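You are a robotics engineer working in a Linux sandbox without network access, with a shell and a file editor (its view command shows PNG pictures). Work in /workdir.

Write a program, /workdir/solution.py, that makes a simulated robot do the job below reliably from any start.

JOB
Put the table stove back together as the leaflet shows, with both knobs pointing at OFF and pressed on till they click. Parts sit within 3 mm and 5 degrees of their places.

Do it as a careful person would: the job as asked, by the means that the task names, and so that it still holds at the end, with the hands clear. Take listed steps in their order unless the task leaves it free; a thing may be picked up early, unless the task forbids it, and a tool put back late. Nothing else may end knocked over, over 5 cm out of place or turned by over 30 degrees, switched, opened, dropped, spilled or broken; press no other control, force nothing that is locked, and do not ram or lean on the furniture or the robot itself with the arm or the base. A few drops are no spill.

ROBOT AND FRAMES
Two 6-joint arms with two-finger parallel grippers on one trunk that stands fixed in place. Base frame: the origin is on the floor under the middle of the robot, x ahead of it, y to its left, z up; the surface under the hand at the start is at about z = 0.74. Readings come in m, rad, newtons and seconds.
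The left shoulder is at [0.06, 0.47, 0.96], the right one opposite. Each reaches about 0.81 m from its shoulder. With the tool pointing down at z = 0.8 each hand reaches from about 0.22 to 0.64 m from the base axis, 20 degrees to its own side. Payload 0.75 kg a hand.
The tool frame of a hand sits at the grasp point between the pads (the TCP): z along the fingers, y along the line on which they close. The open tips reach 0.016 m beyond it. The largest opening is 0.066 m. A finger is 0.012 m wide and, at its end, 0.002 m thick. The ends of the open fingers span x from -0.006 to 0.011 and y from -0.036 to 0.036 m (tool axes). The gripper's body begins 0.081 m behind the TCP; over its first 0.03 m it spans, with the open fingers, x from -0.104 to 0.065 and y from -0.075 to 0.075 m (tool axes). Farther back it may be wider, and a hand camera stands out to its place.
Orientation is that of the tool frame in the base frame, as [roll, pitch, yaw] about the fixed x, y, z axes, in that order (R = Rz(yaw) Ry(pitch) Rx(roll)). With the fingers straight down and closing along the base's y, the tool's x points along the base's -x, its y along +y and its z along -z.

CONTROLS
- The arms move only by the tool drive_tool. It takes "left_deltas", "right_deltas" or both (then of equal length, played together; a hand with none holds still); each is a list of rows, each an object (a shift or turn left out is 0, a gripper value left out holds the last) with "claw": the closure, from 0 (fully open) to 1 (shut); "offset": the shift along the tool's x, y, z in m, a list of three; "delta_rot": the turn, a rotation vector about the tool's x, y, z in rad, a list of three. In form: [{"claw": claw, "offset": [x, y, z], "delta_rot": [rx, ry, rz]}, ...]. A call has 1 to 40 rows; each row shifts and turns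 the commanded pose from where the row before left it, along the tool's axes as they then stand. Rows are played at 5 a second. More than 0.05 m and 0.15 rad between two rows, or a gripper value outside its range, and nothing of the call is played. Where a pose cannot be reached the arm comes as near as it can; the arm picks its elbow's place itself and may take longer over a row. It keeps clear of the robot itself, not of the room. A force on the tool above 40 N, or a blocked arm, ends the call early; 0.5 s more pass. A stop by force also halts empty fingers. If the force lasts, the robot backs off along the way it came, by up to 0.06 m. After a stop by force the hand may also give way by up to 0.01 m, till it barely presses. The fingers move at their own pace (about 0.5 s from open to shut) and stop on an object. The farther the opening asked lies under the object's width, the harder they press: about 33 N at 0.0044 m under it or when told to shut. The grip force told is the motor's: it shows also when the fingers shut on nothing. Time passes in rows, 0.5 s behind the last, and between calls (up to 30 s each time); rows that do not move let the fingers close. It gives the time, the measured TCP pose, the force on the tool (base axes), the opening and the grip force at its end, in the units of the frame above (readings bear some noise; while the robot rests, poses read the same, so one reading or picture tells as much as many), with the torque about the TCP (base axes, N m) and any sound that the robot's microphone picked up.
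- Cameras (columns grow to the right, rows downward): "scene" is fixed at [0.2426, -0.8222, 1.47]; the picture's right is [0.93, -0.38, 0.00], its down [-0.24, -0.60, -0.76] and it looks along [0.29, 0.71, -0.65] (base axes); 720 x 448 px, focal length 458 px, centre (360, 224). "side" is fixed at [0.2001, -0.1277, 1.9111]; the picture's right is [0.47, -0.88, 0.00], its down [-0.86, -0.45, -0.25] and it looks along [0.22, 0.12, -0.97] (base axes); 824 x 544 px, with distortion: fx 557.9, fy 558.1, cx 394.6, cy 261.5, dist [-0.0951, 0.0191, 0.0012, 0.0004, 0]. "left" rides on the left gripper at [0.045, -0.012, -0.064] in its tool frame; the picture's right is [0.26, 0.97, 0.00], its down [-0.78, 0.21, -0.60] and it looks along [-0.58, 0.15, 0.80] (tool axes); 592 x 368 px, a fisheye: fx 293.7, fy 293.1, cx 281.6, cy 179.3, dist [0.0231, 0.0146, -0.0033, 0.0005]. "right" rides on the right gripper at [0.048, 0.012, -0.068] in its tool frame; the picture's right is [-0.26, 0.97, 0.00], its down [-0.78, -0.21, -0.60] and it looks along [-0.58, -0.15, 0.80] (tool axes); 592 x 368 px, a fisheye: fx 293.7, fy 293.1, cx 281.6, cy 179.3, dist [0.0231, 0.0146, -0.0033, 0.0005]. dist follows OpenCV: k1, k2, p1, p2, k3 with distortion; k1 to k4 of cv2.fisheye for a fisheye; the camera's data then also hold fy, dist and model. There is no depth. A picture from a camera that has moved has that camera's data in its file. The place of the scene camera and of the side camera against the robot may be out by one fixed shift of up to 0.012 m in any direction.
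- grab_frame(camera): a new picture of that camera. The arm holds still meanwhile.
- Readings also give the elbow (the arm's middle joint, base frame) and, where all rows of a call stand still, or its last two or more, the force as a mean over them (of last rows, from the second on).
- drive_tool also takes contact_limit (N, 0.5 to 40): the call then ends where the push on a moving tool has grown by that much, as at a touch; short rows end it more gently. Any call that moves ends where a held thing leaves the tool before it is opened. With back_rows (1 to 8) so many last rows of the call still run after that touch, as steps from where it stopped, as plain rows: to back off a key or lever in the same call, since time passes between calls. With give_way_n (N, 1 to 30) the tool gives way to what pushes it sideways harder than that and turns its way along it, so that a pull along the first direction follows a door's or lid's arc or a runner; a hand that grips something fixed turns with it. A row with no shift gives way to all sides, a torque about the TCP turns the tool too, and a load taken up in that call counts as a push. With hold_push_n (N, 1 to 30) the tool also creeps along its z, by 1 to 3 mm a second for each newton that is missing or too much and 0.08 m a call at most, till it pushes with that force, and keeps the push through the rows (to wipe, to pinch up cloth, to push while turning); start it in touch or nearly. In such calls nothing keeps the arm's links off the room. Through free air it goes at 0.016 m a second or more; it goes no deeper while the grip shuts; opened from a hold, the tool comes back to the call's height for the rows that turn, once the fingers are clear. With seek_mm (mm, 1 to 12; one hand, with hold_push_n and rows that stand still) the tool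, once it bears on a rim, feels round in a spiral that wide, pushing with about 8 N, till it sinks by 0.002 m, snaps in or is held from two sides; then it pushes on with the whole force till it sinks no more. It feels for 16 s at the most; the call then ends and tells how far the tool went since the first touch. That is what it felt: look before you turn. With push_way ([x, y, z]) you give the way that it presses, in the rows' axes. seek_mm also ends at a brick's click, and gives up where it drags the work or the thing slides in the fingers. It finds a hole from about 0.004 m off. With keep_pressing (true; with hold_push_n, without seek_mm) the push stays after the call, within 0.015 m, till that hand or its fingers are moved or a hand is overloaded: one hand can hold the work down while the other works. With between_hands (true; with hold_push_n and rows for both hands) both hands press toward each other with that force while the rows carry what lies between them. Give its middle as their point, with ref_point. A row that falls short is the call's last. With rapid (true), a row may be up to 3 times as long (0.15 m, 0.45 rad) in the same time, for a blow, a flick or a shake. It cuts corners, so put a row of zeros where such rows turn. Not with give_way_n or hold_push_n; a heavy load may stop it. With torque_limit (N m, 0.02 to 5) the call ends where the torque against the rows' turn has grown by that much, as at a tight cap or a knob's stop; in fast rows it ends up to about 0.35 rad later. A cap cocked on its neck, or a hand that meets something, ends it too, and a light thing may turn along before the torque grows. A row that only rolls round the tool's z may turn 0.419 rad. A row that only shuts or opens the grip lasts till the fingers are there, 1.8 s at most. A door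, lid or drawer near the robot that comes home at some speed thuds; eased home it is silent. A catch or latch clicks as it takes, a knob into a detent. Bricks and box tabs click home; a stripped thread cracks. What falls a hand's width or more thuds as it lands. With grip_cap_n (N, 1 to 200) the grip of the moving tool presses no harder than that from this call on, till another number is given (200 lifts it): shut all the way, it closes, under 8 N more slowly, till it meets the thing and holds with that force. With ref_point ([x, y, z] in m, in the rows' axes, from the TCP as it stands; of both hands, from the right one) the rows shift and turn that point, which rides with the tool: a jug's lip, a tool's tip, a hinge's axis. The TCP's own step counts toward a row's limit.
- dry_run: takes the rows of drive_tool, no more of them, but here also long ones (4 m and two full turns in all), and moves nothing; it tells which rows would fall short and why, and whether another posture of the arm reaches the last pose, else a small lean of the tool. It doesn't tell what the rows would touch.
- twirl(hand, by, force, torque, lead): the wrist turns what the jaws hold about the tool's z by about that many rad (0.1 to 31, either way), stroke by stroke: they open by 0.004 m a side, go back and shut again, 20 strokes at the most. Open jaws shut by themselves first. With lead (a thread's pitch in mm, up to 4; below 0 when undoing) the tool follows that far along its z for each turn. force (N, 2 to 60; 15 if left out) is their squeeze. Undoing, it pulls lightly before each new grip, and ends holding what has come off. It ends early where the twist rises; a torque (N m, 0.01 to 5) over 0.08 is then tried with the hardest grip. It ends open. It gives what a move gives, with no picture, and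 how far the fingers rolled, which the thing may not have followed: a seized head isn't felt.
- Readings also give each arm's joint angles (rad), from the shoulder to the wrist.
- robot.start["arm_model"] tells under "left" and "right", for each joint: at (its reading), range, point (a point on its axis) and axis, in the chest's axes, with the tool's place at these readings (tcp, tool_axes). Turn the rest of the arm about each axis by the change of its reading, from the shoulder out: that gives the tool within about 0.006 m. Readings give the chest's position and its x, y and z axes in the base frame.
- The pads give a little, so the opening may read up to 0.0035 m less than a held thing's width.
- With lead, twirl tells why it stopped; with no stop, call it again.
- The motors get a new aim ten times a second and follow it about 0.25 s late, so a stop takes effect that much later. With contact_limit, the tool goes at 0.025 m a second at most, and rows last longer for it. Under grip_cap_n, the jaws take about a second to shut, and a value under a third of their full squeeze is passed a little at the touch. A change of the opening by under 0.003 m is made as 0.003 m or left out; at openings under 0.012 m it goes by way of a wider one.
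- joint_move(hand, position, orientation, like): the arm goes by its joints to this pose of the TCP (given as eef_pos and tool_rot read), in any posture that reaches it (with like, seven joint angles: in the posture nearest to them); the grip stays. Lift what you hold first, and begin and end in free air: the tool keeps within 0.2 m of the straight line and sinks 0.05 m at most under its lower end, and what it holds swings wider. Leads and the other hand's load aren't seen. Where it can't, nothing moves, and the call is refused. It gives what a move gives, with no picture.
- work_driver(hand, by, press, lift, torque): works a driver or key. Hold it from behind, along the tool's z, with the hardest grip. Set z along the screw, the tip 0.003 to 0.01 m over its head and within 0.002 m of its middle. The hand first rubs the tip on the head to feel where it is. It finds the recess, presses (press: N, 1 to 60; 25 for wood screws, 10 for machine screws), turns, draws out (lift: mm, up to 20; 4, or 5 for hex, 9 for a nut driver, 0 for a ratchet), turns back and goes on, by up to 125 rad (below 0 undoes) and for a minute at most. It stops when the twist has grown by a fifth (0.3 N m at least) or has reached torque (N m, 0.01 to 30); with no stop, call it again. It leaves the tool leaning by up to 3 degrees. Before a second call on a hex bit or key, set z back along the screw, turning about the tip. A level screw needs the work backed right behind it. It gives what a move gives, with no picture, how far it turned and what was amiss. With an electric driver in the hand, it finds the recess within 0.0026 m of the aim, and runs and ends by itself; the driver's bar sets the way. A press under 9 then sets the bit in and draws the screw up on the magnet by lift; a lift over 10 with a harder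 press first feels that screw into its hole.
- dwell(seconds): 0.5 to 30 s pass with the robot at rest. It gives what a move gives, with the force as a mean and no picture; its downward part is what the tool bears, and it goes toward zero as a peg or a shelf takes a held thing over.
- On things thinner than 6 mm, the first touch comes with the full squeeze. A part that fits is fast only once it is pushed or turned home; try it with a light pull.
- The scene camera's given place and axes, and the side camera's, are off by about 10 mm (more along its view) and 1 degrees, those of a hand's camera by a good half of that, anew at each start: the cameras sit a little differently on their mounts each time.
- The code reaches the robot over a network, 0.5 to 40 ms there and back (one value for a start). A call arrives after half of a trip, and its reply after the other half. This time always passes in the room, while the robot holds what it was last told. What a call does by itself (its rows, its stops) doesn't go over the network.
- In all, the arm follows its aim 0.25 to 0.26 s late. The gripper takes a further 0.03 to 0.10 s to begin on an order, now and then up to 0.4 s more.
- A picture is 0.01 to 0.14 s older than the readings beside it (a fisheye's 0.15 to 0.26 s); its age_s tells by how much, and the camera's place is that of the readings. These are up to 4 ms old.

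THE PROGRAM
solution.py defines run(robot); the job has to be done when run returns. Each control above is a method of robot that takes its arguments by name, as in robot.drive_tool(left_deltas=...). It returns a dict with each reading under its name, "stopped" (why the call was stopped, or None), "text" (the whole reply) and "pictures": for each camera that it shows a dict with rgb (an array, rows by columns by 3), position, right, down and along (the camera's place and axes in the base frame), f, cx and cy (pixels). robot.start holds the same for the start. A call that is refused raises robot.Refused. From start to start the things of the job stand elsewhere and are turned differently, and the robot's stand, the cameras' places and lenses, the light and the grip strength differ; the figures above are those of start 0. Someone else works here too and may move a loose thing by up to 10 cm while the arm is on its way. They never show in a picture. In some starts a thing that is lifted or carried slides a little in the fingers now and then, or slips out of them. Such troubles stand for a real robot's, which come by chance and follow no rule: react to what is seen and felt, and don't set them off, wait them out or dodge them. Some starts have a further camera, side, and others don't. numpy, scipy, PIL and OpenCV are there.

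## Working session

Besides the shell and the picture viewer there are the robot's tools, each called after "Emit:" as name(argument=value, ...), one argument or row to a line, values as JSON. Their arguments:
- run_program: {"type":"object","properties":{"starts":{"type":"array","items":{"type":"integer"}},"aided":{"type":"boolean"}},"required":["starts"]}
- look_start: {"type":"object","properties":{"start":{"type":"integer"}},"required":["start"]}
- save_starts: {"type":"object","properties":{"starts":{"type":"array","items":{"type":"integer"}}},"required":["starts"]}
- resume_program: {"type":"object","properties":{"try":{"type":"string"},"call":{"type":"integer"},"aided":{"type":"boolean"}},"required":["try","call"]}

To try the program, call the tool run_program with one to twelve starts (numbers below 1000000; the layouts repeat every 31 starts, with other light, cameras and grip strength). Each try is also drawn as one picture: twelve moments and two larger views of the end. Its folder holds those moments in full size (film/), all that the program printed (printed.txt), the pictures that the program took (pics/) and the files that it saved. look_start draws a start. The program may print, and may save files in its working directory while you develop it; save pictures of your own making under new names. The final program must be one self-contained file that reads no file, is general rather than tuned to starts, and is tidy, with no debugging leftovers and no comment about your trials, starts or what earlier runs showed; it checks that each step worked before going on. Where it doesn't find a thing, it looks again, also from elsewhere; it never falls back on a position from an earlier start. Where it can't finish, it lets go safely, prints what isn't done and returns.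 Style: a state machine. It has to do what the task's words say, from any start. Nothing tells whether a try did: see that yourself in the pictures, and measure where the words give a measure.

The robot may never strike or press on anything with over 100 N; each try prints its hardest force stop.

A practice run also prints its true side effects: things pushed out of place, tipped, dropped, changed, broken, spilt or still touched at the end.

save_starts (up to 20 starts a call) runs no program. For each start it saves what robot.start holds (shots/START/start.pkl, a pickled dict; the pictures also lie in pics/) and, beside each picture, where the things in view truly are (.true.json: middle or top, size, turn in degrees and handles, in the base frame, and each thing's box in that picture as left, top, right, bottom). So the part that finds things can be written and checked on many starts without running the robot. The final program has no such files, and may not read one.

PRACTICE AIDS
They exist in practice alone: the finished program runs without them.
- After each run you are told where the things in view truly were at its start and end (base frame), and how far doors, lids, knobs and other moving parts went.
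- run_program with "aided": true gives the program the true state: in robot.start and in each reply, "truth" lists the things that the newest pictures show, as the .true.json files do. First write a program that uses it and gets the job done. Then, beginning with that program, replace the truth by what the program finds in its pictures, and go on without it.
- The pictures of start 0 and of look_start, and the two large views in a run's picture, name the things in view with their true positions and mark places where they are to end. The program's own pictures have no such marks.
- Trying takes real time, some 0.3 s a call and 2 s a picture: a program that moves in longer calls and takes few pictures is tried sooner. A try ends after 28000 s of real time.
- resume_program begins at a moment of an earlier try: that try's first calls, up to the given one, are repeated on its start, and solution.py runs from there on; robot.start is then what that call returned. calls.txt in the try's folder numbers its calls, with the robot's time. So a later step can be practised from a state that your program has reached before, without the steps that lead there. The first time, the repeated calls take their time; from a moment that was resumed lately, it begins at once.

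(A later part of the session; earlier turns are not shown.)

```bash
cd /workdir/dev; cat x0.py ex6.py ex7.py ex8.py
```

```text
import pickle,time
PAD=np.array([4.3,0,12])*MM
def grasp_at(point,heading,lean,roll=0.):
    axes=tool_axes(heading,lean,roll); return pose(np.array(point)*MM-axes@PAD,axes)
def gaze(arm,stove,aim,heading,lean,distance):
    opts=[(h,l,d) for h in span(60*DEG,10*DEG) for l in np.arange(-10,61,5)*DEG for d in (0,.03,.06)]
    T=[]
    for h,l,d in opts:
        axes=tool_axes(heading+h,l); T.append(pose(aim-axes@(GAZE_START+(distance+d)*GAZE),axes))
    T=np.array(T); o=np.array(opts)
    P=carried(T,np.vstack([BODY_POINTS,finger_points(FULL_OPENING)]))
    room=np.minimum(stove_distance(stove,P).min(1),P[...,2].min(1)-0.82)
    cost=abs(o[:,0])+2*abs(o[:,1]-lean)+5*o[:,2]+20*np.maximum(0.2-arm.freedom(T),0)+200*np.maximum(0.04-room,0)
    return T[cost.argmin()]
SL=np.array([.9,.9,1.5,25,25,30])*.001
class X:
  def __init__(s,robot):
    np.set_printoptions(suppress=True,precision=1,linewidth=170)
    s.robot=robot; s.arms=arms=[Arm(robot,n) for n in ('left','right')]; shape=stove_shape(); s.log=[]
    views={a.name:[a.view_of(robot.start)] for a in arms}; sight=[]; stove=pose([.58,0,STOVE_Z])
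    for a in arms:
        a.find_mount(views[a.name]); f=search_stove(views[a.name][0],shape,stove,0.2,15*DEG)
        if f.quality>.6 and f.met>60: sight.append((a,views[a.name][0].joints,inverse(views[a.name][0].camera)@f.place,f.information))
    stove,_=calibrate(arms,sight,sight[0][0].tool_at(sight[0][1])@sight[0][0].mount@sight[0][2])
    s.park(arms[1])
    for a in arms:
        g=1 if a.name=='left' else -1
        for k,(x,y,h,l,d) in enumerate([(-40,60,-20,0,300),(-30,80,-60,20,240),(-20,80,5,30,220),(-20,100,-95,25,320),(-90,60,-10,15,340)]):
            a.grip(0.033 if k in(0,2) else FULL_OPENING)
            a.sweep(a.joints_for(gaze(a,stove,apply(stove,[x*MM,g*y*MM,0]),g*h*DEG,l*DEG,d*MM))); v=a.look(); views[a.name].append(v)
            if k==0: a.find_mount(views[a.name])
            f=search_stove(v,shape,stove,0.05,7*DEG)
            if f.quality>.6 and f.met>60: sight.append((a,v.joints,inverse(v.camera)@f.place,f.information)); stove,z=calibrate(arms,sight,stove)
        a.find_mount(views[a.name]); stove,z=calibrate(arms,sight,stove); s.park(a)
    s.stove=stove; s.T=robot.start['truth']
    st=[t for t in s.T if t['name']=='table stove'][0]; s.W=stove@inverse(pose([*st['centre'][:2],STOVE_Z]))
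  def park(s,a): a.sweep(a.joints_for(pose([0.3,SHOULDERS[a.name][1],1.03],tool_axes(0))))
  def truth(s,name,side):
    t=max((t for t in s.T if t['name']==name),key=lambda t:side*t['centre'][1]); return s.W@pose([*t['centre'][:2],t['foot_top_z'][0]],rot_z((t['yaw']+90)*DEG))
  def look(s,a,tag):
    a.read(s.robot.dwell(seconds=0.5)); r=s.robot.grab_frame(camera=a.name); v=a.view_of(r); s.log.append(dict(tag=tag,pic=r['pictures'][a.name],opening=a.opening,camera=v.camera,mount=a.mount,stove=s.stove)); return v
  def refit(s,v,shape,P,tag,reach=.008,turn=(.03,.03,.1)):
    G=grid(P,span(reach,.001),span(reach,.001),span(.004,.002)); st=peaks(G,v.scan(shape.outline(v,P),G,1.5),3,.003)
    f=max((fit([v],shape,p,.005,np.array(turn),(6,4,3,2,2),P) for p in st),key=lambda f:f.met,default=Fit(P)); s.log[-1].update(place=f.place)
    print('  ',tag,f'q{f.quality:.2f}/{f.met}',difference(P,f.place)*1000); return f
  def pick(s,a,shape,P,G,opening,tag):
    a.grip(opening); T=P@G; back=pose([0,0,-.05])
    a.sweep(a.joints_for(shifted(T@back,.08*UP))); a.glide(T@back)
    P=s.refit(s.look(a,tag+' pre'),shape,P,'pre').place; T=P@G
    a.glide(T@pose([0,0,-.022])); a.settle(T@pose([0,0,-.022]),PAD,SL); a.glide(T,.005); a.settle(T,PAD,SL*1.3,4); m=a.miss(T,PAD,a.joints)*1000
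    a.grip(0); w=a.opening; f0=a.force; G=inverse(P)@a.tool
    a.glide(shifted(a.tool,.06*UP),.008); print(tag,'miss',m,'w',w,a.opening,a.squeeze,a.force-f0)
    v=s.look(a,tag+' held'); f=s.refit(v,shape,a.tool@inverse(G),'held',.004,(.1,.1,.1))
    return inverse(f.place)@a.tool if f.quality>.5 else G
  def show(s,a,tag):
    b=s.arms[1-s.arms.index(a)]; g=1 if a.name=='left' else -1
    a.glide(pose([*a.tool[:2,3],.93],a.tool[:3,:3])); T=pose([.36,0,.98],tool_axes(-g*60*DEG,60*DEG)); a.sweep(a.joints_for(T))
    b.sweep(b.joints_for(gaze(b,s.stove,apply(T,[0,0,.025]),g*75*DEG,50*DEG,.15))); s.look(b,tag+' under'); s.park(b)
  def put(s,a,shape,S,G,z0,z1,opening,tag):
    T=S@G; H=shifted(T,(z0+25)*MM*UP); 
    if a.tool[2,3]<.9: a.glide(pose([*a.tool[:2,3],.93],a.tool[:3,:3]))
    a.sweep(a.joints_for(shifted(H,.04*UP))); a.glide(H); v=s.look(a,tag+' hover'); f=s.refit(v,shape,a.tool@inverse(G),'hover',.003,(.05,.05,.05))
    if f.quality>.5: G=inverse(f.place)@a.tool
    T=S@G; pt=inverse(G)[:3,3]; a.glide(shifted(T,z0*MM*UP),.006); a.settle(shifted(T,z0*MM*UP),pt,SL); o=''
    for z in np.arange(z0-3,z1-.1,-3):
        a.glide(shifted(T,z*MM*UP),.002); p=apply(inverse(S)@a.tool,pt)*1000; o+=f' {z:.0f}:({p[0]:.1f},{p[1]:.1f},{p[2]:.1f})F{a.force[2]:.0f}'
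        if 'click' in a.reply['text']: o+=' CLICK'; print(a.reply['text'])
        if p[2]-z>(5 if 'knob' not in tag else 12): break
    print(tag,o); s.look(a,tag+' down'); 
    a.glide(shifted(a.tool,.002*UP)); P=a.tool@inverse(G); a.grip(opening); a.glide(shifted(a.tool,.02*UP),.005); a.glide(a.tool@pose([0,0,-.05])); f=s.refit(s.look(a,tag+' after'),shape,levelled(P),'after',.006); print('   in seat',difference(S,f.place)*1000)
    a.glide(shifted(a.tool,.03*UP))
def at(P,h): return pose(P[:3,3],rot_z(h*DEG))
import pickle,time
def gaze(arm,stove,aim,heading,lean,distance):
    side=1 if arm.name=='left' else -1
    opts=[(h,l,d) for h in span(60*DEG,10*DEG) for l in np.arange(-10,41,5)*DEG for d in (0,.03,.06)]
    T=[]
    for h,l,d in opts:
        axes=tool_axes(heading+h,l); T.append(pose(aim-axes@(GAZE_START+(distance+d)*GAZE),axes))
    T=np.array(T); o=np.array(opts)
    P=carried(T,np.vstack([BODY_POINTS,finger_points(FULL_OPENING)]))
    room=np.minimum(stove_distance(stove,P).min(1),P[...,2].min(1)-0.82)
    cost=abs(o[:,0])+2*abs(o[:,1]-lean)+5*o[:,2]+20*np.maximum(0.2-arm.freedom(T),0)+200*np.maximum(0.04-room,0)
    return T[cost.argmin()]
def run(robot):
    np.set_printoptions(suppress=True,precision=1,linewidth=170)
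    arms=[Arm(robot,n) for n in ('left','right')]; shape=stove_shape(); log=[]
    views={a.name:[a.view_of(robot.start)] for a in arms}; raw={a.name:[(robot.start['pictures'][a.name],a.opening)] for a in arms}
    def look(a):
        a.read(robot.dwell(seconds=0.5)); r=robot.grab_frame(camera=a.name); raw[a.name].append((r['pictures'][a.name],a.opening)); views[a.name].append(a.view_of(r)); return views[a.name][-1]
    sight=[]; stove=pose([.58,0,STOVE_Z]); out=''
    for a in arms:
        ok=a.find_mount(views[a.name]); f=search_stove(views[a.name][0],shape,stove,0.2,15*DEG); out+=f'{ok} {f.quality:.2f}/{f.met} '
        if f.quality>.6 and f.met>60: sight.append((a,views[a.name][0].joints,inverse(views[a.name][0].camera)@f.place,f.information))
    if not sight:
        st=[t for t in robot.start['truth'] if t['name']=='table stove'][0]; stove=pose([*st['centre'][:2],STOVE_Z]); out+='NO START '
    else: stove,_=calibrate(arms,sight,sight[0][0].tool_at(sight[0][1])@sight[0][0].mount@sight[0][2])
    park=lambda a:a.sweep(a.joints_for(pose([0.3,SHOULDERS[a.name][1],1.03],tool_axes(0))))
    park(arms[1])
    for a in arms:
        s=1 if a.name=='left' else -1
        for k,(x,y,h,l,d) in enumerate([(-40,60,-20,0,300),(-30,80,-60,20,240),(-20,80,5,30,220),(-20,100,-95,25,320),(-90,60,-10,15,340)]):
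            a.grip(0.033 if k in(0,2) else FULL_OPENING)
            a.sweep(a.joints_for(gaze(a,stove,apply(stove,[x*MM,s*y*MM,0]),s*h*DEG,l*DEG,d*MM))); v=look(a)
            if k==0: a.find_mount(views[a.name])
            f=search_stove(v,shape,stove,0.05,7*DEG); out+=f'{f.quality:.2f}/{f.met} '
            if f.quality>.6 and f.met>60: sight.append((a,v.joints,inverse(v.camera)@f.place,f.information)); stove,z=calibrate(arms,sight,stove)
        a.find_mount(views[a.name]); stove,z=calibrate(arms,sight,stove)
        for x,y,h,l,d in [(-200,60,-20,-5,260),(-210,220,0,-5,260),(-160,420,0,-5,320),(70,420,0,0,320)]:
            aim=apply(stove,[x*MM,s*y*MM,BOARD_Z-STOVE_Z]); a.sweep(a.joints_for(gaze(a,stove,aim,s*h*DEG,l*DEG,d*MM))); look(a)
        park(a)
    print(out); print(z,stove[:2,3]*1000,yaw_of(stove)/DEG)
    pickle.dump(dict(raw=raw,stove=stove,arms={a.name:(a.errors,a.mount,a.told_mount) for a in arms}),open('survey.pkl','wb'))
import pickle,time
PAD=np.array([4.3,0,12])*MM
def grasp_at(point,heading,lean,roll=0.):
    axes=tool_axes(heading,lean,roll); return pose(np.array(point)*MM-axes@PAD,axes)
def gaze(arm,stove,aim,heading,lean,distance):
    opts=[(h,l,d) for h in span(60*DEG,10*DEG) for l in np.arange(-10,61,5)*DEG for d in (0,.03,.06)]
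    T=[]
    for h,l,d in opts:
        axes=tool_axes(heading+h,l); T.append(pose(aim-axes@(GAZE_START+(distance+d)*GAZE),axes))
    T=np.array(T); o=np.array(opts)
    P=carried(T,np.vstack([BODY_POINTS,finger_points(FULL_OPENING)]))
    room=np.minimum(stove_distance(stove,P).min(1),P[...,2].min(1)-0.82)
    cost=abs(o[:,0])+2*abs(o[:,1]-lean)+5*o[:,2]+20*np.maximum(0.2-arm.freedom(T),0)+200*np.maximum(0.04-room,0)
    return T[cost.argmin()]
SL=np.array([.9,.9,1.5,25,25,30])*.001
class X:
  def __init__(s,robot):
    np.set_printoptions(suppress=True,precision=1,linewidth=170)
    s.robot=robot; s.arms=arms=[Arm(robot,n) for n in ('left','right')]; shape=stove_shape(); s.log=[]
    views={a.name:[a.view_of(robot.start)] for a in arms}; sight=[]; stove=pose([.58,0,STOVE_Z])
    for a in arms:
        a.find_mount(views[a.name]); f=search_stove(views[a.name][0],shape,stove,0.2,15*DEG)
        if f.quality>.6 and f.met>60: sight.append((a,views[a.name][0].joints,inverse(views[a.name][0].camera)@f.place,f.information))
    stove,_=calibrate(arms,sight,sight[0][0].tool_at(sight[0][1])@sight[0][0].mount@sight[0][2])
    s.park(arms[1])
    for a in arms:
        g=1 if a.name=='left' else -1
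        for k,(x,y,h,l,d) in enumerate([(-40,60,-20,0,300),(-30,80,-60,20,240),(-20,80,5,30,220),(-20,100,-95,25,320),(-90,60,-10,15,340)]):
            a.grip(0.033 if k in(0,2) else FULL_OPENING)
            a.sweep(a.joints_for(gaze(a,stove,apply(stove,[x*MM,g*y*MM,0]),g*h*DEG,l*DEG,d*MM))); v=a.look(); views[a.name].append(v)
            if k==0: a.find_mount(views[a.name])
            f=search_stove(v,shape,stove,0.05,7*DEG)
            if f.quality>.6 and f.met>60: sight.append((a,v.joints,inverse(v.camera)@f.place,f.information)); stove,z=calibrate(arms,sight,stove)
        a.find_mount(views[a.name]); stove,z=calibrate(arms,sight,stove); s.park(a)
    s.stove=stove; s.T=robot.start['truth']
    st=[t for t in s.T if t['name']=='table stove'][0]; s.W=stove@inverse(pose([*st['centre'][:2],STOVE_Z]))
  def park(s,a): a.sweep(a.joints_for(pose([0.3,SHOULDERS[a.name][1],1.03],tool_axes(0))))
  def truth(s,name,side):
    t=max((t for t in s.T if t['name']==name),key=lambda t:side*t['centre'][1]); return s.W@pose([*t['centre'][:2],t['foot_top_z'][0]],rot_z((t['yaw']+90)*DEG))
  def look(s,a,tag):
    a.read(s.robot.dwell(seconds=0.5)); r=s.robot.grab_frame(camera=a.name); v=a.view_of(r); s.log.append(dict(tag=tag,pic=r['pictures'][a.name],opening=a.opening,camera=v.camera,mount=a.mount,stove=s.stove)); return v
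  def refit(s,v,shape,P,tag,reach=.008,turn=(.03,.03,.1)):
    G=grid(P,span(reach,.001),span(reach,.001),span(.004,.002)); st=peaks(G,v.scan(shape.outline(v,P),G,1.5),3,.003)
    f=max((fit([v],shape,p,.005,np.array(turn),(6,4,3,2,2),P) for p in st),key=lambda f:f.met,default=Fit(P)); s.log[-1].update(place=f.place)
    print('  ',tag,f'q{f.quality:.2f}/{f.met}',difference(P,f.place)*1000); return f
  def pick(s,a,shape,P,G,opening,tag):
    a.grip(opening); T=P@G; back=pose([0,0,-.05])
    a.sweep(a.joints_for(shifted(T@back,.08*UP))); a.glide(T@back)
    P=s.refit(s.look(a,tag+' pre'),shape,P,'pre').place; T=P@G
    a.glide(T@pose([0,0,-.022])); a.settle(T@pose([0,0,-.022]),PAD,SL); a.glide(T,.005); a.settle(T,PAD,SL*1.3,4); m=a.miss(T,PAD,a.joints)*1000
    a.grip(0); w=a.opening; f0=a.force; G=inverse(P)@a.tool
    a.glide(shifted(a.tool,.06*UP),.008); print(tag,'miss',m,'w',w,a.opening,a.squeeze,a.force-f0)
    v=s.look(a,tag+' held'); f=s.refit(v,shape,a.tool@inverse(G),'held',.004,(.1,.1,.1))
    return inverse(f.place)@a.tool if f.quality>.5 else G
  def show(s,a,tag):
    b=s.arms[1-s.arms.index(a)]; g=1 if a.name=='left' else -1
    a.glide(pose([*a.tool[:2,3],.93],a.tool[:3,:3])); T=pose([.36,0,.98],tool_axes(-g*60*DEG,60*DEG)); a.sweep(a.joints_for(T))
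    b.sweep(b.joints_for(gaze(b,s.stove,apply(T,[0,0,.025]),g*75*DEG,50*DEG,.15))); s.look(b,tag+' under'); s.park(b)
  def put(s,a,shape,S,G,z0,z1,opening,tag):
    T=S@G; H=shifted(T,(z0+25)*MM*UP); 
    if a.tool[2,3]<.9: a.glide(pose([*a.tool[:2,3],.93],a.tool[:3,:3]))
    a.sweep(a.joints_for(shifted(H,.04*UP))); a.glide(H); v=s.look(a,tag+' hover'); f=s.refit(v,shape,a.tool@inverse(G),'hover',.003,(.05,.05,.05))
    if f.quality>.5: G=inverse(f.place)@a.tool
    T=S@G; pt=inverse(G)[:3,3]; a.glide(shifted(T,z0*MM*UP),.006); a.settle(shifted(T,z0*MM*UP),pt,SL); o=''
    for z in np.arange(z0-3,z1-.1,-3):
        a.glide(shifted(T,z*MM*UP),.002); p=apply(inverse(S)@a.tool,pt)*1000; o+=f' {z:.0f}:({p[0]:.1f},{p[1]:.1f},{p[2]:.1f})F{a.force[2]:.0f}'
        if 'click' in a.reply['text']: o+=' CLICK'; print(a.reply['text'])
        if p[2]-z>(5 if 'knob' not in tag else 12): break
    print(tag,o); s.look(a,tag+' down'); 
    a.glide(shifted(a.tool,.002*UP)); P=a.tool@inverse(G); a.grip(opening); a.glide(shifted(a.tool,.02*UP),.005); a.glide(a.tool@pose([0,0,-.05])); f=s.refit(s.look(a,tag+' after'),shape,levelled(P),'after',.006); print('   in seat',difference(S,f.place)*1000)
    a.glide(shifted(a.tool,.03*UP))
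def at(P,h): return pose(P[:3,3],rot_z(h*DEG))
def run(robot):
  x=X(robot); L,R=x.arms
  try:
    well=apply(x.stove,[.0252,-.1224,0]); 
    sh=bowl_shape(); G=x.pick(R,sh,at(x.truth('drip bowl',-1),20),grasp_at((0,-69,18.8),0,5*DEG),.03,'bowl')
    x.put(R,sh,pose(well,rot_z(45*DEG)),G,6,-27,.024,'bowl')
    sh=burner_shape(29); G=x.pick(R,sh,at(x.truth('large burner',-1),0),grasp_at((0,0,35),0,10*DEG),.066,'burner'); x.show(R,'burner')
    x.put(R,sh,pose(well,rot_z(35*DEG)),G,8,-36,.066,'burner')
    sh=cap_shape(29); G=x.pick(R,sh,at(x.truth('large burner cap',-1),20),grasp_at((0,0,11),0,10*DEG),.066,'cap'); x.show(R,'cap')
    x.put(R,sh,pose(well,rot_z(35*DEG)),G,30,0,.066,'cap')
    sh=support_shape(); P=x.truth('pan support',-1); P=at(P,wrap(yaw_of(P),math.pi/2)/DEG); G=x.pick(R,sh,P,grasp_at((-46,0,33),0,10*DEG),.024,'support')
    x.put(R,sh,pose(well,rot_z(yaw_of(x.stove)+45*DEG)),G,18,-9,.018,'support')
    sh=knob_shape(); G=x.pick(R,sh,x.truth('stove knob',-1),grasp_at((0,0,23.5),0,5*DEG),.026,'knob'); x.show(R,'knob')
    x.put(R,sh,x.stove@pose([-.0968,-.0331,0]),G,19,-9,.022,'knob')
  finally: pickle.dump(x.log,open('log.pkl','wb'))
def quiet(x,v,shape,P,reach,turn,zr=.004):
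    G=grid(P,span(reach,.0015),span(reach,.0015),span(zr,.002)); st=peaks(G,v.scan(shape.outline(v,P),G,2),3,.003)
    return max((fit([v],shape,p,.008,np.array(turn),(10,8,6,4,3,2,2),P) for p in st),key=lambda f:f.met,default=Fit(P))
def run(robot):
  x=X(robot); L,R=x.arms; sh=bowl_shape()
  try:
   for a,g,roll,cap in ((L,1,0,14),(R,-1,6,200)):
    P=home=x.truth('drip bowl',g); roll*=DEG
    for zt in (17.5,16.5,16,15.5,15,14.5,14,13.5,12.5,11):
        G=grasp_at((0,-68,zt+4-5*math.sin(roll)),0,0,roll)
        P=at(P,0); T=P@G; back=pose([0,0,-.04]); a.grip(.024)
        if norm(a.tool[:3,3]-T[:3,3])>.12: a.sweep(a.joints_for(shifted(T@back,.08*UP)))
        a.glide(T@back); f=quiet(x,a.look(),sh,P,.03,(.02,.02,.01)); P=at(f.place,0); T=P@G
        if f.quality<.6: print('lost',f.quality); break
        a.glide(T@pose([0,0,-.012])); a.glide(T,.004); a.settle(T,PAD,SL*[1.5,1.5,.6,1,1,1],5)
        tip=lambda P:apply(inverse(P)@a.tool,[.0046,a.opening/2,.016])*1e3
        a.grip(0,grip_cap_n=3); v=x.look(a,f'{a.name}{zt}'); f=fit([v],sh,P,.004,np.array([.01,.01,.01]),(10,8,6,4,3,2,2)); t=tip(f.place)
        o=f'{a.name[0]} z{zt} read{tip(P)[2]:.1f} seen r{-t[1]:.1f} z{t[2]:.1f} q{f.quality:.2f} w {a.opening*1e3:.1f}/{a.squeeze:.0f}'
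        a.grip(0,grip_cap_n=cap); a.read(robot.dwell(seconds=.5)); o+=f' {a.opening*1e3:.1f}/{a.squeeze:.0f} z{tip(P)[2]:.1f} up'; Gm=inverse(f.place)@a.tool; U=a.tool
        for h in (.004,.012,.07):
            a.glide(shifted(U,h*UP),.002 if h<.02 else .008); o+=f' {a.opening*1e3:.1f}'
            if a.opening<.002: break
        if a.opening>.002:
            for d in (.04,-.04): a.glide(shifted(a.tool,[0,d,d]),.03)
            v=x.look(a,o); E=a.tool@inverse(Gm); c=apply(E,[0,-.068,.0186])
            f=max((quiet(x,v,sh,pose(c,rot_x(t*DEG))@pose(-c)@E,.003,(.2,.1,.01)) for t in (5,-5,-15,-25)),key=lambda f:f.met); d=difference(E,f.place)
            o+=f' {a.opening*1e3:.1f} q{f.quality:.2f} tilt {d[3]/DEG:.1f} {d[4]/DEG:.1f} z{tip(f.place)[2]:.1f}'
            a.glide(shifted(at(home,0)@Gm,.02*UP)); a.glide(shifted(at(home,0)@Gm,.001*UP),.005); P=home
            a.grip(.024,grip_cap_n=200); a.glide(a.tool@back)
        else: a.grip(.024,grip_cap_n=200)
        print(o)
    a.glide(shifted(a.tool,.08*UP)); x.park(a)
  finally: pickle.dump(x.log,open('log.pkl','wb'))
```

View /workdir/start0/pics/000_scene.png

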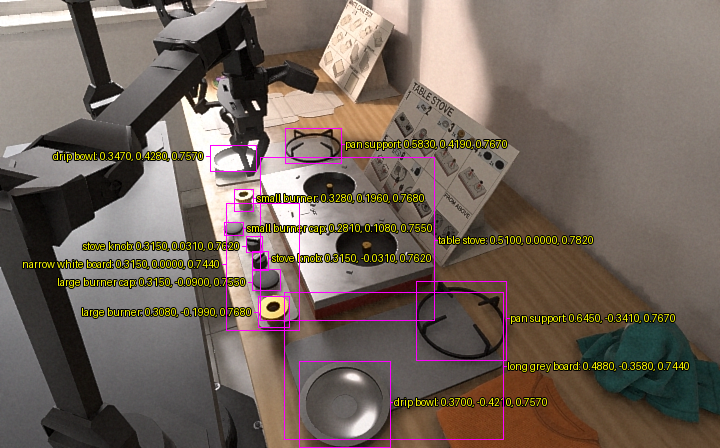

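```bash
cd /workdir; cat summ2.py; python summ2.py; ls runs; ls runs/012_start0 runs/012_start0/pics | head -80
```

```text
import pickle, json, glob, numpy as np
def truth(s):
    th={}
    for f in sorted(glob.glob(f'shots/{s}/pics/*.true.json')):
        for t in json.load(open(f))['things']:
            k=(t['name'],tuple(t['centre']))
            if k not in th: th[k]=t
    return [t for k,t in sorted(th.items())]
if __name__=='__main__':
  for s in range(31):
    T=truth(s)
    st=[t for t in T if t['name']=='table stove'][0]
    o=f"{s:2d} st{st['centre'][:2]}"
    ab={'drip bowl':'B','large burner':'LB','small burner':'SB','large burner cap':'LC','small burner cap':'SC','pan support':'P','stove knob':'K'}
    for t in T:
        if t['name'] in ab:
            c=t['centre']
            o+=f" {ab[t['name']]}({c[0]*1000:.0f},{c[1]*1000:.0f}"+(f",z{c[2]*1000:.0f}" if t['foot_top_z'][0]!=0.748 else '')+(f",T{t['tilt']}" if t['tilt'] else '')+")"
        elif 'board' not in t['name'] and t['name']!='table stove': o+=' ['+t['name']+']'
    print(o)
 0 st[0.51, 0.0] B(347,428) B(370,-421) LB(308,-199) LC(315,-90) P(583,419) P(645,-341) SB(328,196) SC(281,108) K(315,-31) K(315,31)
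 1 st[0.56, 0.0] B(364,400) B(410,-365) LB(391,-234,z763,T69) LC(371,-86) P(641,361) P(642,-352) SB(325,242,z760) SC(348,137) K(368,35) K(370,-27)
 2 st[0.61, -0.05] B(460,-415) B(479,446) LB(403,-298,z766,T55) LC(415,-140) P(648,-415) P(753,387,z765,T4) SB(407,186,z760,T79) SC(366,51,z751,T28) K(415,-81) K(415,-19)
 3 st[0.56, 0.0] B(398,449) B(410,-365) LB(368,-198) LC(365,-90) P(594,458) P(598,-365) SB(338,235,z760) SC(314,140,z751,T24) K(365,-31) K(365,31)
 4 st[0.551, -0.085] B(341,307) B(443,-479) LB(361,-284) LC(365,-190) P(627,313,z767,T5) P(631,-461) SB(359,109) SC(365,-10) K(365,-131) K(365,-69)
 5 st[0.56, 0.0] B(373,-428) B(405,395) LB(345,-237,z763,T69) LC(365,-90) P(598,-365) P(637,466,z766,T4) SB(361,196) SC(348,127) K(365,-31) K(365,31)
 6 st[0.51, 0.015] B(385,-374) B(388,378) LB(315,-173) LC(312,-93) P(572,-363) P(659,412,z765,T4) SB(312,241,z760,T79) SC(305,87) K(307,28) K(310,-34)
 7 st[0.56, 0.0] B(372,-435) B(373,369) LB(340,-206) LC(418,-301) P(598,-365) P(653,408,z766,T5) SB(333,182) SC(341,94) K(365,-31) K(365,31)
 8 st[0.56, 0.0] B(362,-377) B(372,465) LB(378,-240,z765,T57) LC(365,-90) P(598,-365) P(601,399) SB(333,178) SC(373,98) K(365,-31) K(365,31)
 9 st[0.559, 0.003] B(407,428) B(410,-365) LB(365,-238,z760) LC(352,-87) P(598,-365) P(652,490,z765,T4) SB(321,239,z760) SC(341,130) K(356,-28) K(360,34)
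10 st[0.66, -0.1] B(478,-535) B(528,289) LB(453,-301) LC(519,-402) P(698,-465) P(742,374,z766,T5) SB(430,135,z760) SC(431,20) K(465,-131) K(465,-69)
11 st[0.56, 0.0] B(359,-413) B(394,447) LB(354,-195) LC(364,-83) P(598,-365) P(626,474) SB(342,253,z760,T79) SC(366,97) K(365,-24) K(366,38)
12 st[0.56, 0.0] B(364,-346) B(446,376) LB(365,-200) LC(365,-90) P(598,-365) P(704,410,z766,T5) SB(381,194) SC(376,105) K(365,-31) K(365,31)
13 st[0.56, 0.0] B(371,-377) B(402,391) LB(338,-186) LC(353,-84) P(598,-365) P(606,478,z767,T5) SB(358,215) SC(355,96) K(354,-25) K(354,37)
14 st[0.56, 0.0] B(407,466) B(410,-365) LB(352,-246,z766,T55) LC(365,-90) P(598,-365) P(687,432,z765,T4) SB(320,227,z760) SC(333,138) K(365,-31) K(365,31)
15 st[0.61, 0.05] B(460,-315) B(463,431) LB(406,-141) LC(417,-45) P(648,-315) P(648,462) SB(355,292,z760,T80) SC(414,135) K(415,76) K(416,14)
16 st[0.51, 0.06] B(337,441) B(343,-296) LB(296,-135) LC(309,-34) P(530,-283) P(609,478,z766,T5) SB(313,259) SC(293,182) K(307,87) K(308,25)
17 st[0.556, -0.048] B(389,340) B(410,-415) LB(333,-220) LC(365,-140) P(598,-415) P(647,364) SB(311,170,z764,T17) SC(373,55) K(365,-81) K(365,-19)
18 st[0.61, -0.05] B(416,-503) B(442,383) LB(390,-280,z760) LC(392,-134) P(648,-415) P(720,423,z765,T4) SB(378,155) SC(394,46) K(393,-75) K(393,-13)
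19 st[0.56, 0.0] B(410,-365) B(419,432) LB(325,-236,z760) LC(349,-153) P(598,-365) P(644,419,z766,T5) SB(358,166) SC(360,86) K(361,27) K(363,-35)
20 st[0.56, -0.1] B(359,-530) B(418,277) LB(364,-327,z760) LC(354,-189) P(561,-442) P(666,384,z765,T4) SB(385,149,z764,T15) SC(358,-9) K(355,-130) K(357,-68)
21 st[0.56, 0.0] B(410,-365) B(459,364) LB(330,-176) LC(366,-84) P(598,-365) P(678,435,z765,T4) SB(335,236,z760) SC(363,96) K(364,37) K(365,-25)
22 st[0.51, 0.1] B(328,-333) B(383,531) LB(317,-143,z765,T54) LC(311,11) P(590,-242) P(598,545,z766,T5) SB(314,291) SC(304,191) K(306,132) K(309,70)
23 st[0.56, 0.05] B(380,441) B(410,-315) LB(363,-192,z765,T57) LC(365,-40) P(598,-315) P(681,473,z766,T5) SB(307,238,z764,T16) SC(342,154) K(365,19) K(365,81)
24 st[0.51, -0.05] B(360,-415) B(390,338) LB(288,-247) LC(315,-140) P(548,-415) P(618,371) SB(289,146) SC(315,40) K(315,-81) K(315,-19)
25 st[0.56, 0.0] B(359,-434) B(416,390) LB(338,-238,z764,T59) LC(356,-110) P(598,-365) P(668,444,z765,T4) SB(346,153) SC(365,90) K(365,-31) K(365,31)
26 st[0.51, 0.0] B(347,430) B(360,-365) LB(323,-240,z760) LC(295,-138) P(548,-365) P(640,411) SB(308,247,z762,T70) SC(316,93) K(310,-28) K(313,34)
27 st[0.56, 0.0] B(378,-435) B(387,397) LB(368,-190) LC(357,-93) P(598,-365) P(650,383) SB(379,247,z760) SC(363,87) K(359,-34) K(361,28)
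28 st[0.51, 0.05] B(350,448) B(360,-315) LB(298,-142) LC(321,-46) P(548,-315) P(610,497) SB(296,205) SC(315,134) K(317,75) K(319,13)
29 st[0.56, 0.0] B(362,-371) B(393,376) LB(366,-226,z760) LC(367,-142) P(598,-365) P(700,396,z765,T4) SB(321,253,z760,T79) SC(362,116) K(361,-28) K(364,33)
30 st[0.56, 0.0] B(410,-365) B(426,478) LB(331,-201) LC(365,-94) P(598,-365) P(664,397) SB(372,205) SC(368,86) K(366,-35) K(367,27)
003_start0
004_start0
005_start0
005_start16
005_start3
006_start0
006_start16
007_start0
007_start3
008_start3
009_start3
010_start3
011_start1
011_start2
012_start0
013_start1
014_start21
015_start0
runs/012_start0:
calls.txt
film
film.png
log.pkl
pics
printed.txt
solution.py

runs/012_start0/pics:
000_left.json
000_left.png
000_right.json
000_right.png
000_scene.json
000_scene.png
000_side.json
000_side.png
006_left.json
006_left.png
011_left.json
011_left.png
017_left.json
017_left.png
022_left.json
022_left.png
027_left.json
027_left.png
034_right.json
034_right.png
039_right.json
039_right.png
044_right.json
044_right.png
049_right.json
049_right.png
054_right.json
054_right.png
062_right.json
062_right.png
073_right.json
073_right.png
079_right.json
079_right.png
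117_right.json
117_right.png
124_right.json
124_right.png
130_right.json
130_right.png
142_right.json
142_right.png
148_left.json
148_left.png
154_right.json
154_right.png
183_right.json
183_right.png
189_right.json
189_right.png
196_right.json
196_right.png
207_right.json
207_right.png
213_left.json
213_left.png
219_right.json
219_right.png
235_right.json
235_right.png
241_right.json
241_right.png
248_right.json
248_right.png
257_right.json
257_right.png
262_right.json
262_right.png
274_right.json
274_right.png
```

```bash
cd /workdir; cat runs/012_start0/printed.txt; tail -40 runs/012_start0/calls.txt; python - <<'E'
import pickle
s=pickle.load(open('shots/0/start.pkl','rb'))
print(s.keys()); print(s['text'])
import json
print(json.dumps(json.load(open('shots/0/pics/000_scene.true.json')),indent=0)[:3000])
E
```

```text
   pre q0.85/58 [-1.  -0.5  0.3  6.4 -7.9 -0.4]
bowl miss [ 0.1  0.2 -0.5 -6.3  2.4  2.2] w 0.0 0.0 25.5 [-3.7 -0.8 -7.6]
   held q0.51/22 [  -4.    -4.8    0.7 -135.4  -47.4    0.2]
   hover q0.24/11 [ -2.5   4.5  -3.  -15.9  25.6  -0. ]
bowl  3:(-407.8,113.5,-40.0)F-3 0:(-302.4,110.9,-21.8)F2 -3:(18.2,120.4,26.9)F-2
   after q0.20/10 [-2.8  1.  -1.9 -7.4 -7.9  0. ]
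   in seat [  15.9  121.7   22.4   -7.9   -7.3 -148.4]
   pre q0.11/6 [-5.5 -8.7 -0.8 12.2 -9.7 -0. ]
burner miss [-0.4  0.3  0.3  0.1 -1.5  1.6] w 0.0 0.0 25.0 [-2.6 -4.3 -0.6]
   held q0.15/5 [  1.4  -2.7  -0.5  -5.1 -12.7   0.1]
   hover q0.07/3 [-4.5 -1.2 -1.7  2.5 17.8 -0.1]
burner  5:(1.2,-0.0,6.9)F-0 2:(0.9,0.3,0.7)F2 -1:(0.8,0.4,0.5)F2 -4:(0.3,0.1,-2.4)F3 -7:(-0.2,-0.4,-5.5)F3 -10:(-0.8,0.5,-10.3)F3 -13:(-2.8,0.1,-14.1)F1 -16:(2.2,0.0,-16.4)F2 -19:(1.6,-0.2,-17.6)F2 -22:(0.6,-0.4,-20.2)F2 -25:(-3.0,-1.2,-25.4)F1 -28:(0.7,-0.6,-26.7)F2 -31:(2.4,-0.5,-27.8)F6 -34:(2.5,-0.6,-28.0)F11
   after q0.07/4 [-3.2  0.6 -1.6 -0.8 -5.7 -0. ]
   in seat [ -1.   -0.  -29.3  -0.8  -5.7  -0.4]
   pre q0.85/44 [-0.3  6.2 -0.3 -1.9  2.9 -0. ]
cap miss [-0.4  0.5  1.5  1.1 -4.3 -3.9] w 0.0568 0.0568 32.3 [-2.1 -1.1 -6.3]
   held q0.85/35 [  1.    0.2  -0.4 -13.3 -24.1  -0. ]
   hover q0.72/29 [-0.1  0.3  0.5 26.8 39.9  0. ]
cap  27:(-0.5,0.9,27.2)F0 24:(-0.4,1.2,26.8)F2 21:(-1.5,0.3,19.2)F1 18:(0.2,0.1,17.6)F1 15:(0.8,-2.4,16.5)F1 12:(0.5,-1.7,11.8)F1 9:(0.4,0.2,9.9)F2 6:(-1.1,0.2,5.5)F2 3:(-2.3,0.1,0.9)F0 0:(-0.0,0.5,0.8)F0
   after q0.29/15 [ 1.5 -1.4 -3.6 -4.2  0.7 -0. ]
   in seat [ 1.9 -1.1 -2.6 -4.2  0.7 -1.8]
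   pre q0.79/92 [-0.3 -0.5  1.7 -2.4  1.2  9. ]
support miss [-0.3  0.6  1.1  6.1  2.7 -1.1] w 0.0046 0.0046 33.4 [ 4.5  2.4 -7.2]
   held q0.83/60 [-0.1 -1.2 -0.2 -6.  -1.  -1.1]
   hover q0.82/58 [-0.6  0.2  0.1  5.  -1.6  7. ]
support  15:(-1.3,-0.5,13.8)F-0 12:(1.1,-0.9,13.0)F-0 9:(0.2,-0.6,11.0)F1 6:(-0.9,-0.4,6.4)F1 3:(-1.3,0.5,2.6)F-1 0:(0.8,0.3,2.0)F2 -3:(0.6,0.3,1.5)F9 -6:(0.9,0.0,1.4)F16
   after q0.72/84 [-0.5 -0.1 -0.6 -1.9 -1.7 -5. ]
   in seat [ 0.7 -0.2  1.3 -1.9 -1.7 -8.5]
   pre q0.80/51 [  2.    5.5  -0.3  -3.8  -0.7 -17.5]
knob miss [ -0.6  -2.4  -2.   -9.8   3.9 -10.1] w 0.0079 0.0079 33.0 [  0.6   1.2 -14.2]
   held q0.83/40 [ 5.7  2.1  0.2 13.3 23.4 -5.2]
   hover q0.92/44 [-0.6 -0.3 -0.1 -3.9  7.1 -2.5]
knob  16:(0.2,-0.4,16.5)F2 13:(-0.1,-0.9,14.6)F3 10:(-0.5,-0.4,9.3)F2 7:(0.2,-0.0,8.3)F3 4:(0.2,-0.1,5.8)F3 1:(0.3,-0.2,2.7)F5 -2:(0.4,0.1,2.4)F10 -5:(0.1,0.2,1.5)F16 -8:(0.2,0.5,1.4)F22
   after q0.84/54 [-0.1 -0.3  0.8 -0.  -3.3 -0.7]
   in seat [ 0.   0.2  2.2 -0.  -3.3 -2. ]
257 451.2 s drive_tool
258 452.3 s drive_tool
259 454.0 s drive_tool
260 455.1 s drive_tool
261 456.2 s drive_tool
262 457.4 s drive_tool
263 458.5 s drive_tool
264 459.4 s drive_tool
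265 461.7 s drive_tool
266 462.7 s dwell
267 462.7 s grab_frame
268 465.3 s drive_tool
269 472.2 s drive_tool
270 477.8 s drive_tool
271 478.8 s dwell
272 478.8 s grab_frame
273 484.3 s drive_tool
274 492.6 s drive_tool
275 494.1 s drive_tool
276 495.2 s dwell
277 495.2 s grab_frame
278 496.9 s drive_tool
279 498.2 s drive_tool
280 499.4 s drive_tool
281 500.7 s drive_tool
282 501.8 s drive_tool
283 503.1 s drive_tool
284 504.4 s drive_tool
285 505.7 s drive_tool
286 507.2 s drive_tool
287 509.0 s drive_tool
288 510.0 s dwell
289 510.0 s grab_frame
290 510.9 s drive_tool
291 512.7 s drive_tool
292 514.4 s drive_tool
293 516.1 s drive_tool
294 517.1 s dwell
295 517.1 s grab_frame
296 518.5 s drive_tool
dict_keys(['stopped', 'text', 'time', 'left_eef_pos', 'left_tool_rot', 'left_contact_force', 'left_moment', 'left_grip_width', 'left_gripper_force', 'left_joint angles', 'left_elbow', 'right_eef_pos', 'right_tool_rot', 'right_contact_force', 'right_moment', 'right_grip_width', 'right_gripper_force', 'right_joint angles', 'right_elbow', 'chest position', 'chest axes', 'pictures', 'arm_model'])
time: 0.0
left_eef_pos: [0.2596, 0.1298, 1.0831]
left_tool_rot: [3.124, -0.01, 3.14]
left_contact_force: [0.2, 0.0, -0.4]
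left_moment: [0.01, 0.01, 0.0]
left_grip_width: 0.066
left_gripper_force: 0.1
left_joint angles: [1.04, 0.138, 0.0, 1.319, 0.0, 1.705, 1.037]
left_elbow: [0.1111, 0.3829, 1.2489]
right_eef_pos: [0.3145, -0.1621, 1.103]
right_tool_rot: [-3.126, -0.014, -3.138]
right_contact_force: [-0.3, 0.0, -0.5]
right_moment: [-0.03, 0.01, 0.03]
right_grip_width: 0.066
right_gripper_force: 0.0
right_joint angles: [0.88, 0.169, 0.0, 1.211, 0.002, 1.782, 0.874]
right_elbow: [0.1301, -0.3858, 1.246]
chest position: [0.0001, -0.0001, 0.9601]
chest axes: [[1.0, 0.0, 0.0], [0.0, 1.0, 0.0], [0.0, 0.0, 1.0]]
{
"time_s": 0.0,
"things": [
{
"name": "table stove",
"centre": [
0.51,
0.0,
0.782
],
"size": [
0.47,
0.26,
0.084
],
"yaw": -90.0,
"tilt": 0,
"foot_top_z": [
0.74,
0.824
],
"box": [
260,
157,
434,
320
]
},
{
"name": "drip bowl",
"centre": [
0.347,
0.428,
0.757
],
"size": [
0.15,
0.15,
0.019
],
"yaw": 95.0,
"tilt": 0,
"foot_top_z": [
0.748,
0.767
],
"box": [
210,
145,
256,
171
]
},
{
"name": "pan support",
"centre": [
0.583,
0.419,
0.767
],
"size": [
0.174,
0.174,
0.038
],
"yaw": 115.0,
"tilt": 0,
"foot_top_z": [
0.748,
0.786
],
"box": [
285,
128,
341,
163
]
},
{
"name": "small burner",
"centre": [
0.328,
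0.196,
0.768
],
"size": [
0.046,
0.046,
0.041
],
"yaw": -175.0,
"tilt": 0,
"foot_top_z": [
0.748,
0.789
],
"box": [
234,
189,
253,
211
]
},
{
"name": "small burner cap",
"centre": [
0.281,
0.108,
0.755
],
"size": [
0.046,
0.046,
0.014
],
"yaw": -98.0,
"tilt": 0,
"foot_top_z": [
0.748,
0.762
],
"box": [
224,
222,
243,
235
]
},
{
"name": "drip bowl",
"centre": [
0.37,
-0.421,
0.757
],
"size": [
0.15,
0.15,
0.019
],
"yaw": 103.0,
"tilt": 0,
"foot_top_z": [
0.748,
0.767
],
"box": [
299,
361,
390,
447
]
},
{
"name": "pan support",
"centre": [
0.645,
-0.341,
0.767
],
"size": [
0.174,
0.174,
0.038
],
"yaw": -179.0,
"tilt": 0,
"foot_top_z": [
0.748,
0.786
],
"box": [
416,
281,
506,
360
]
},
{
"name": "large burner",
"centre": [
0.308,
-0.199,
0.768
],
"size": [
0.058,
0.058,
0.041
],
"yaw": -23.0,
"tilt": 0,
"foot_top_z": [
0.748,
0.789
],
"box": [
258,
296,
289,
327
]
},
{
"name": "large burner cap",
"centre": [
0.315,
-0.09,
0.755
],
"size": [
0.058,
0.058,
0.014
],
"yaw": -90.0,
"tilt": 0,
"foot_top_z": [
0.748,
0.762
],
"box": [
252,
269,
280,
290
]
},
{
"name": "stove knob",
"centre": [
0.315,
0.031,
0.762
],
"size": [
0.034,
0.034,
0.029
],
"yaw": -125.0,
"tilt": 0,
"foot_top_z": [
0.748,
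0.777
],
"box": [
246,
236,
262,
252
]
},
{
"name": "stove knob",
"centre": [
0.315,
-0.031,
0.762
],
"size": [
0.034,
0.034,
0.029
],
"yaw": -55.0,
"tilt": 0,
"foot_top_z": [
0.748,
0.777
],
"box": [
252,
251,
268,
270
]
},
{
"name": "narrow white board",
"centre": [
0.315,
0.0,
0.744
],
"size": [
0.42,
0.08,
0.008
],
"yaw": -90.0,
"tilt": 0,
"foot_top_z": [
0.74,
0.748
],
"box": [
226,
203,
299,
330
]
},
{
"name": "long grey board",
"centre": [
0.488,
-0.358,
0.744
],
"size": [
0.195,
0.365,
0.008
],
"yaw": -90.0,
"tilt": 0,
"foot_top_z": [
0.74,
0.748
],
"box": [
284,
292,
503,
439
]
}
]
}
```

```bash
cd /workdir; cat dev/sheet.py dev/dbg.py; grep -il "click\|thud\|sound\|heard" -r runs/*/calls.txt runs/*/printed.txt; python - <<'E'
import pickle
L=pickle.load(open('runs/012_start0/log.pkl','rb'))
print([l['tag'] for l in L])
E
```

```text
import numpy as np, cv2
def sheet(ims, path, cols=3, scale=1.0, labels=None):
    ims=[cv2.resize(np.ascontiguousarray(i),None,fx=scale,fy=scale,interpolation=cv2.INTER_CUBIC if scale>1 else cv2.INTER_AREA) if scale!=1 else np.ascontiguousarray(i).copy() for i in ims]
    h=max(i.shape[0] for i in ims); w=max(i.shape[1] for i in ims)
    rows=(len(ims)+cols-1)//cols
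    S=np.zeros((rows*h,cols*w,3),np.uint8)
    for k,i in enumerate(ims):
        if i.ndim==2: i=cv2.cvtColor(i,cv2.COLOR_GRAY2RGB)
        if labels: cv2.putText(i,str(labels[k]),(4,16),0,0.5,(255,255,0),1,cv2.LINE_AA)
        S[k//cols*h:k//cols*h+i.shape[0],k%cols*w:k%cols*w+i.shape[1]]=i
    cv2.imwrite(path,S[...,::-1])
import cv2, numpy as np
def draw(view,outline,place,im=None,col=(0,255,0),z=1,gam=0.7):
    if im is None: im=cv2.resize((255*(view.image/255.).clip(0,1)**gam).astype('uint8'),None,fx=z,fy=z,interpolation=cv2.INTER_CUBIC)
    eye=np.linalg.inv(place)[:3]@view.camera[:,3]
    P,Tn,kind=outline(eye); W=P@place[:3,:3].T+place[:3,3]; uv=view.project(W)
    for (u,v),f in zip(uv,view.sees(uv)&~view.covered(W)):
        if abs(u)<1e4 and abs(v)<1e4: cv2.circle(im,(int(((u+.5)*z-.5)*8),int(((v+.5)*z-.5)*8)),7,col if f else (255,0,255),-1,cv2.LINE_AA,3)
    return im
def crop(view,outline,place,size=360,pad=14,gam=0.7):
    eye=np.linalg.inv(place)[:3]@view.camera[:,3]
    P,Tn,kind=outline(eye); W=P@place[:3,:3].T+place[:3,3]; uv=view.project(W)
    c=(uv.min(0)+uv.max(0))/2; h=min((uv.max(0)-uv.min(0)).max()/2+pad,300); z=size/2/h
    A=np.array([[z,0,size/2-z*c[0]],[0,z,size/2-z*c[1]]])
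    im=cv2.warpAffine((255*(view.image/255.).clip(0,1)**gam).astype('uint8'),A,(size,size),flags=cv2.INTER_CUBIC)
    for (u,v),f in zip(uv*z+A[:,2],view.sees(uv)&~view.covered(W)):
        if abs(u)<1e4 and abs(v)<1e4: cv2.circle(im,(int(u*8),int(v*8)),8,(0,255,0) if f else (255,0,255),-1,cv2.LINE_AA,3)
    return im
['bowl pre', 'bowl held', 'bowl hover', 'bowl down', 'bowl after', 'burner pre', 'burner held', 'burner under', 'burner hover', 'burner down', 'burner after', 'cap pre', 'cap held', 'cap under', 'cap hover', 'cap down', 'cap after', 'support pre', 'support held', 'support hover', 'support down', 'support after', 'knob pre', 'knob held', 'knob under', 'knob hover', 'knob down', 'knob after']
```

```bash
cd /workdir; cat > solution.py <<'E'
import math
def run(robot):
    r=robot.start
    print(r['text']); print(list(r))
    s,c=math.sin(math.radians(5)),math.cos(math.radians(5))
    for k in range(8):
        r=robot.drive_tool(right_deltas=[{'offset':[0.003*s,0,0.003*c]},{'offset':[0,0,0]}])
        extra=[l for l in r['text'].split('\n') if not l.startswith(('left','right','chest','time'))]
        print(k,r['right_eef_pos'],r['right_contact_force'],r['stopped'],extra,[x for x in r if not x.startswith(('left','right','chest'))])
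        if r['stopped']: break
    r=robot.drive_tool(right_deltas=[{'offset':[0,0,-0.012]},{'offset':[0,0,0]},{'claw':0.6},{'offset':[0,0,-0.04]}])
    print(r['text'])
E
```

```text
(no output)
```

Emit:
resume_program(
  try="012_start0",
  call=283,
  aided=true,
)

```text
start 0: the program ran to its end; ended at 512 s after 9 calls; force stops 1, the hardest at 48 N; side effects: none; picture: runs/016_start0/film.png
truly, at the start (base frame, m): table stove middle [0.51, 0.0, 0.782], turned -90.0 degrees; drip bowl middle [0.347, 0.428, 0.757], turned 95.0 degrees; pan support middle [0.583, 0.419, 0.767], turned 115.0 degrees; small burner middle [0.328, 0.196, 0.768], turned -175.0 degrees; small burner cap middle [0.281, 0.108, 0.755], turned -98.0 degrees; drip bowl middle [0.37, -0.421, 0.757], turned 103.0 degrees; pan support middle [0.645, -0.341, 0.767], turned -179.0 degrees; large burner middle [0.308, -0.199, 0.768], turned -23.0 degrees; large burner cap middle [0.315, -0.09, 0.755], turned -90.0 degrees; stove knob middle [0.315, 0.031, 0.762], turned -125.0 degrees; stove knob middle [0.315, -0.031, 0.762], turned -55.0 degrees; narrow white board middle [0.315, 0.0, 0.744], turned -90.0 degrees; long grey board middle [0.488, -0.358, 0.744], turned -90.0 degrees
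truly, at the end (base frame, m): table stove middle [0.51, 0.0, 0.782], turned -90.0 degrees; drip bowl middle [0.347, 0.428, 0.757], turned 95.0 degrees; pan support middle [0.583, 0.419, 0.767], turned 115.0 degrees; small burner middle [0.328, 0.202, 0.768], turned -176.0 degrees; small burner cap middle [0.281, 0.114, 0.755], turned -98.0 degrees; drip bowl middle [0.387, -0.431, 0.757], turned 90.0 degrees; pan support middle [0.536, -0.121, 0.827], turned -136.0 degrees; large burner middle [0.268, -0.216, 0.765], turned 90.0 degrees; large burner cap middle [0.536, -0.122, 0.816], turned -75.0 degrees; stove knob middle [0.314, 0.037, 0.762], turned -126.0 degrees; stove knob middle [0.414, -0.033, 0.824], turned -90.0 degrees; narrow white board middle [0.314, 0.006, 0.744], turned -90.0 degrees; long white board middle [0.462, 0.403, 0.744], turned -97.0 degrees; long grey board middle [0.488, -0.358, 0.744], turned -90.0 degrees; white cake box right front ear middle [0.361, 0.649, 0.741], turned to -0.0 degrees (shut 90.0, open 0.0); stove leaflet middle [0.775, 0.024, 0.873], turned -87.0 degrees
truly, parts that move: white cake box right front ear turns from 90 (shut) to 0 (open) degrees: -0 at the start, -0 to -0 on the way, -0 at the end; white cake box right side turns from 90 (shut) to 0 (open) degrees: -0 at the start, -0 to -0 on the way, -0 at the end; white cake box inner wall turns from 90 (shut) to 0 (open) degrees: -0 at the start, -0 to -0 on the way, -0 at the end
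moment', 'left_grip_width', 'left_gripper_force', 'left_joint angles', 'left_elbow', 'right_eef_pos', 'right_tool_rot', 'right_contact_force', 'right_mean force', 'right_moment', 'right_grip_width', 'right_gripper_force', 'right_joint angles', 'right_elbow', "right joints allow a turn about the tool's z of", 'chest position', 'chest axes', 'stops so far', 'truth', 'pictures', 'arm_model']
0 [0.4105, -0.0273, 0.8497] [-3.6, -2.2, 5.2] None ['stops so far: 1, the hardest at 48 N'] ['stopped', 'text', 'time', 'stops so far', 'truth', 'pictures']
1 [0.4105, -0.0271, 0.8496] [-1.6, -0.2, 8.1] None ['stops so far: 1, the hardest at 48 N'] ['stopped', 'text', 'time', 'stops so far', 'truth', 'pictures']
2 [0.4105, -0.027, 0.8492] [2.4, 5.2, 11.9] None ['stops so far: 1, the hardest at 48 N'] ['stopped', 'text', 'time', 'stops so far', 'truth', 'pictures']
3 [0.4106, -0.0268, 0.8492] [-0.2, 2.6, 14.0] None ['stops so far: 1, the hardest at 48 N'] ['stopped', 'text', 'time', 'stops so far', 'truth', 'pictures']
4 [0.4102, -0.0269, 0.8482] [-0.2, 1.7, 16.8] None ['heard: snap', 'stops so far: 1, the hardest at 48 N'] ['stopped', 'text', 'time', 'heard', 'stops so far', 'truth', 'pictures']
5 [0.4103, -0.0268, 0.8482] [-2.0, 0.7, 18.2] None ['stops so far: 1, the hardest at 48 N'] ['stopped', 'text', 'time', 'stops so far', 'truth', 'pictures']
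6 [0.4103, -0.0268, 0.8482] [-2.5, -1.8, 21.3] None ['stops so far: 1, the hardest at 48 N'] ['stopped', 'text', 'time', 'stops so far', 'truth', 'pictures']
7 [0.4104, -0.0268, 0.8481] [-7.5, -8.8, 23.2] None ['stops so far: 1, the hardest at 48 N'] ['stopped', 'text', 'time', 'stops so far', 'truth', 'pictures']
time: 511.9
left_eef_pos: [0.3093, 0.4625, 1.0347]
left_tool_rot: [-3.077, 0.042, -3.082]
left_contact_force: [1.9, -0.8, -0.9]
left_moment: [-0.02, 0.05, -0.03]
left_grip_width: 0.066
left_gripper_force: 0.1
left_joint angles: [-0.021, -0.389, 0.0, 2.047, 0.063, 1.44, 0.03]
left_elbow: [0.0012, 0.469, 1.26]
right_eef_pos: [0.404, -0.0342, 0.8592]
right_tool_rot: [-3.114, 0.128, -3.108]
right_contact_force: [0.4, -1.1, -5.2]
right_moment: [0.09, 0.01, -0.03]
right_grip_width: 0.0267
right_gripper_force: 0.0
right_joint angles: [0.944, 0.778, 0.0, 1.045, -0.124, 1.264, 0.948]
right_elbow: [0.2081, -0.265, 1.1319]
right joints allow a turn about the tool's z of: [2.094, -4.014]
chest position: [0.0001, -0.0001, 0.9601]
chest axes: [[1.0, 0.0, 0.0], [0.0, 1.0, 0.0], [0.0, 0.0, 1.0]]
stops so far: 1, the hardest at 48 N
```

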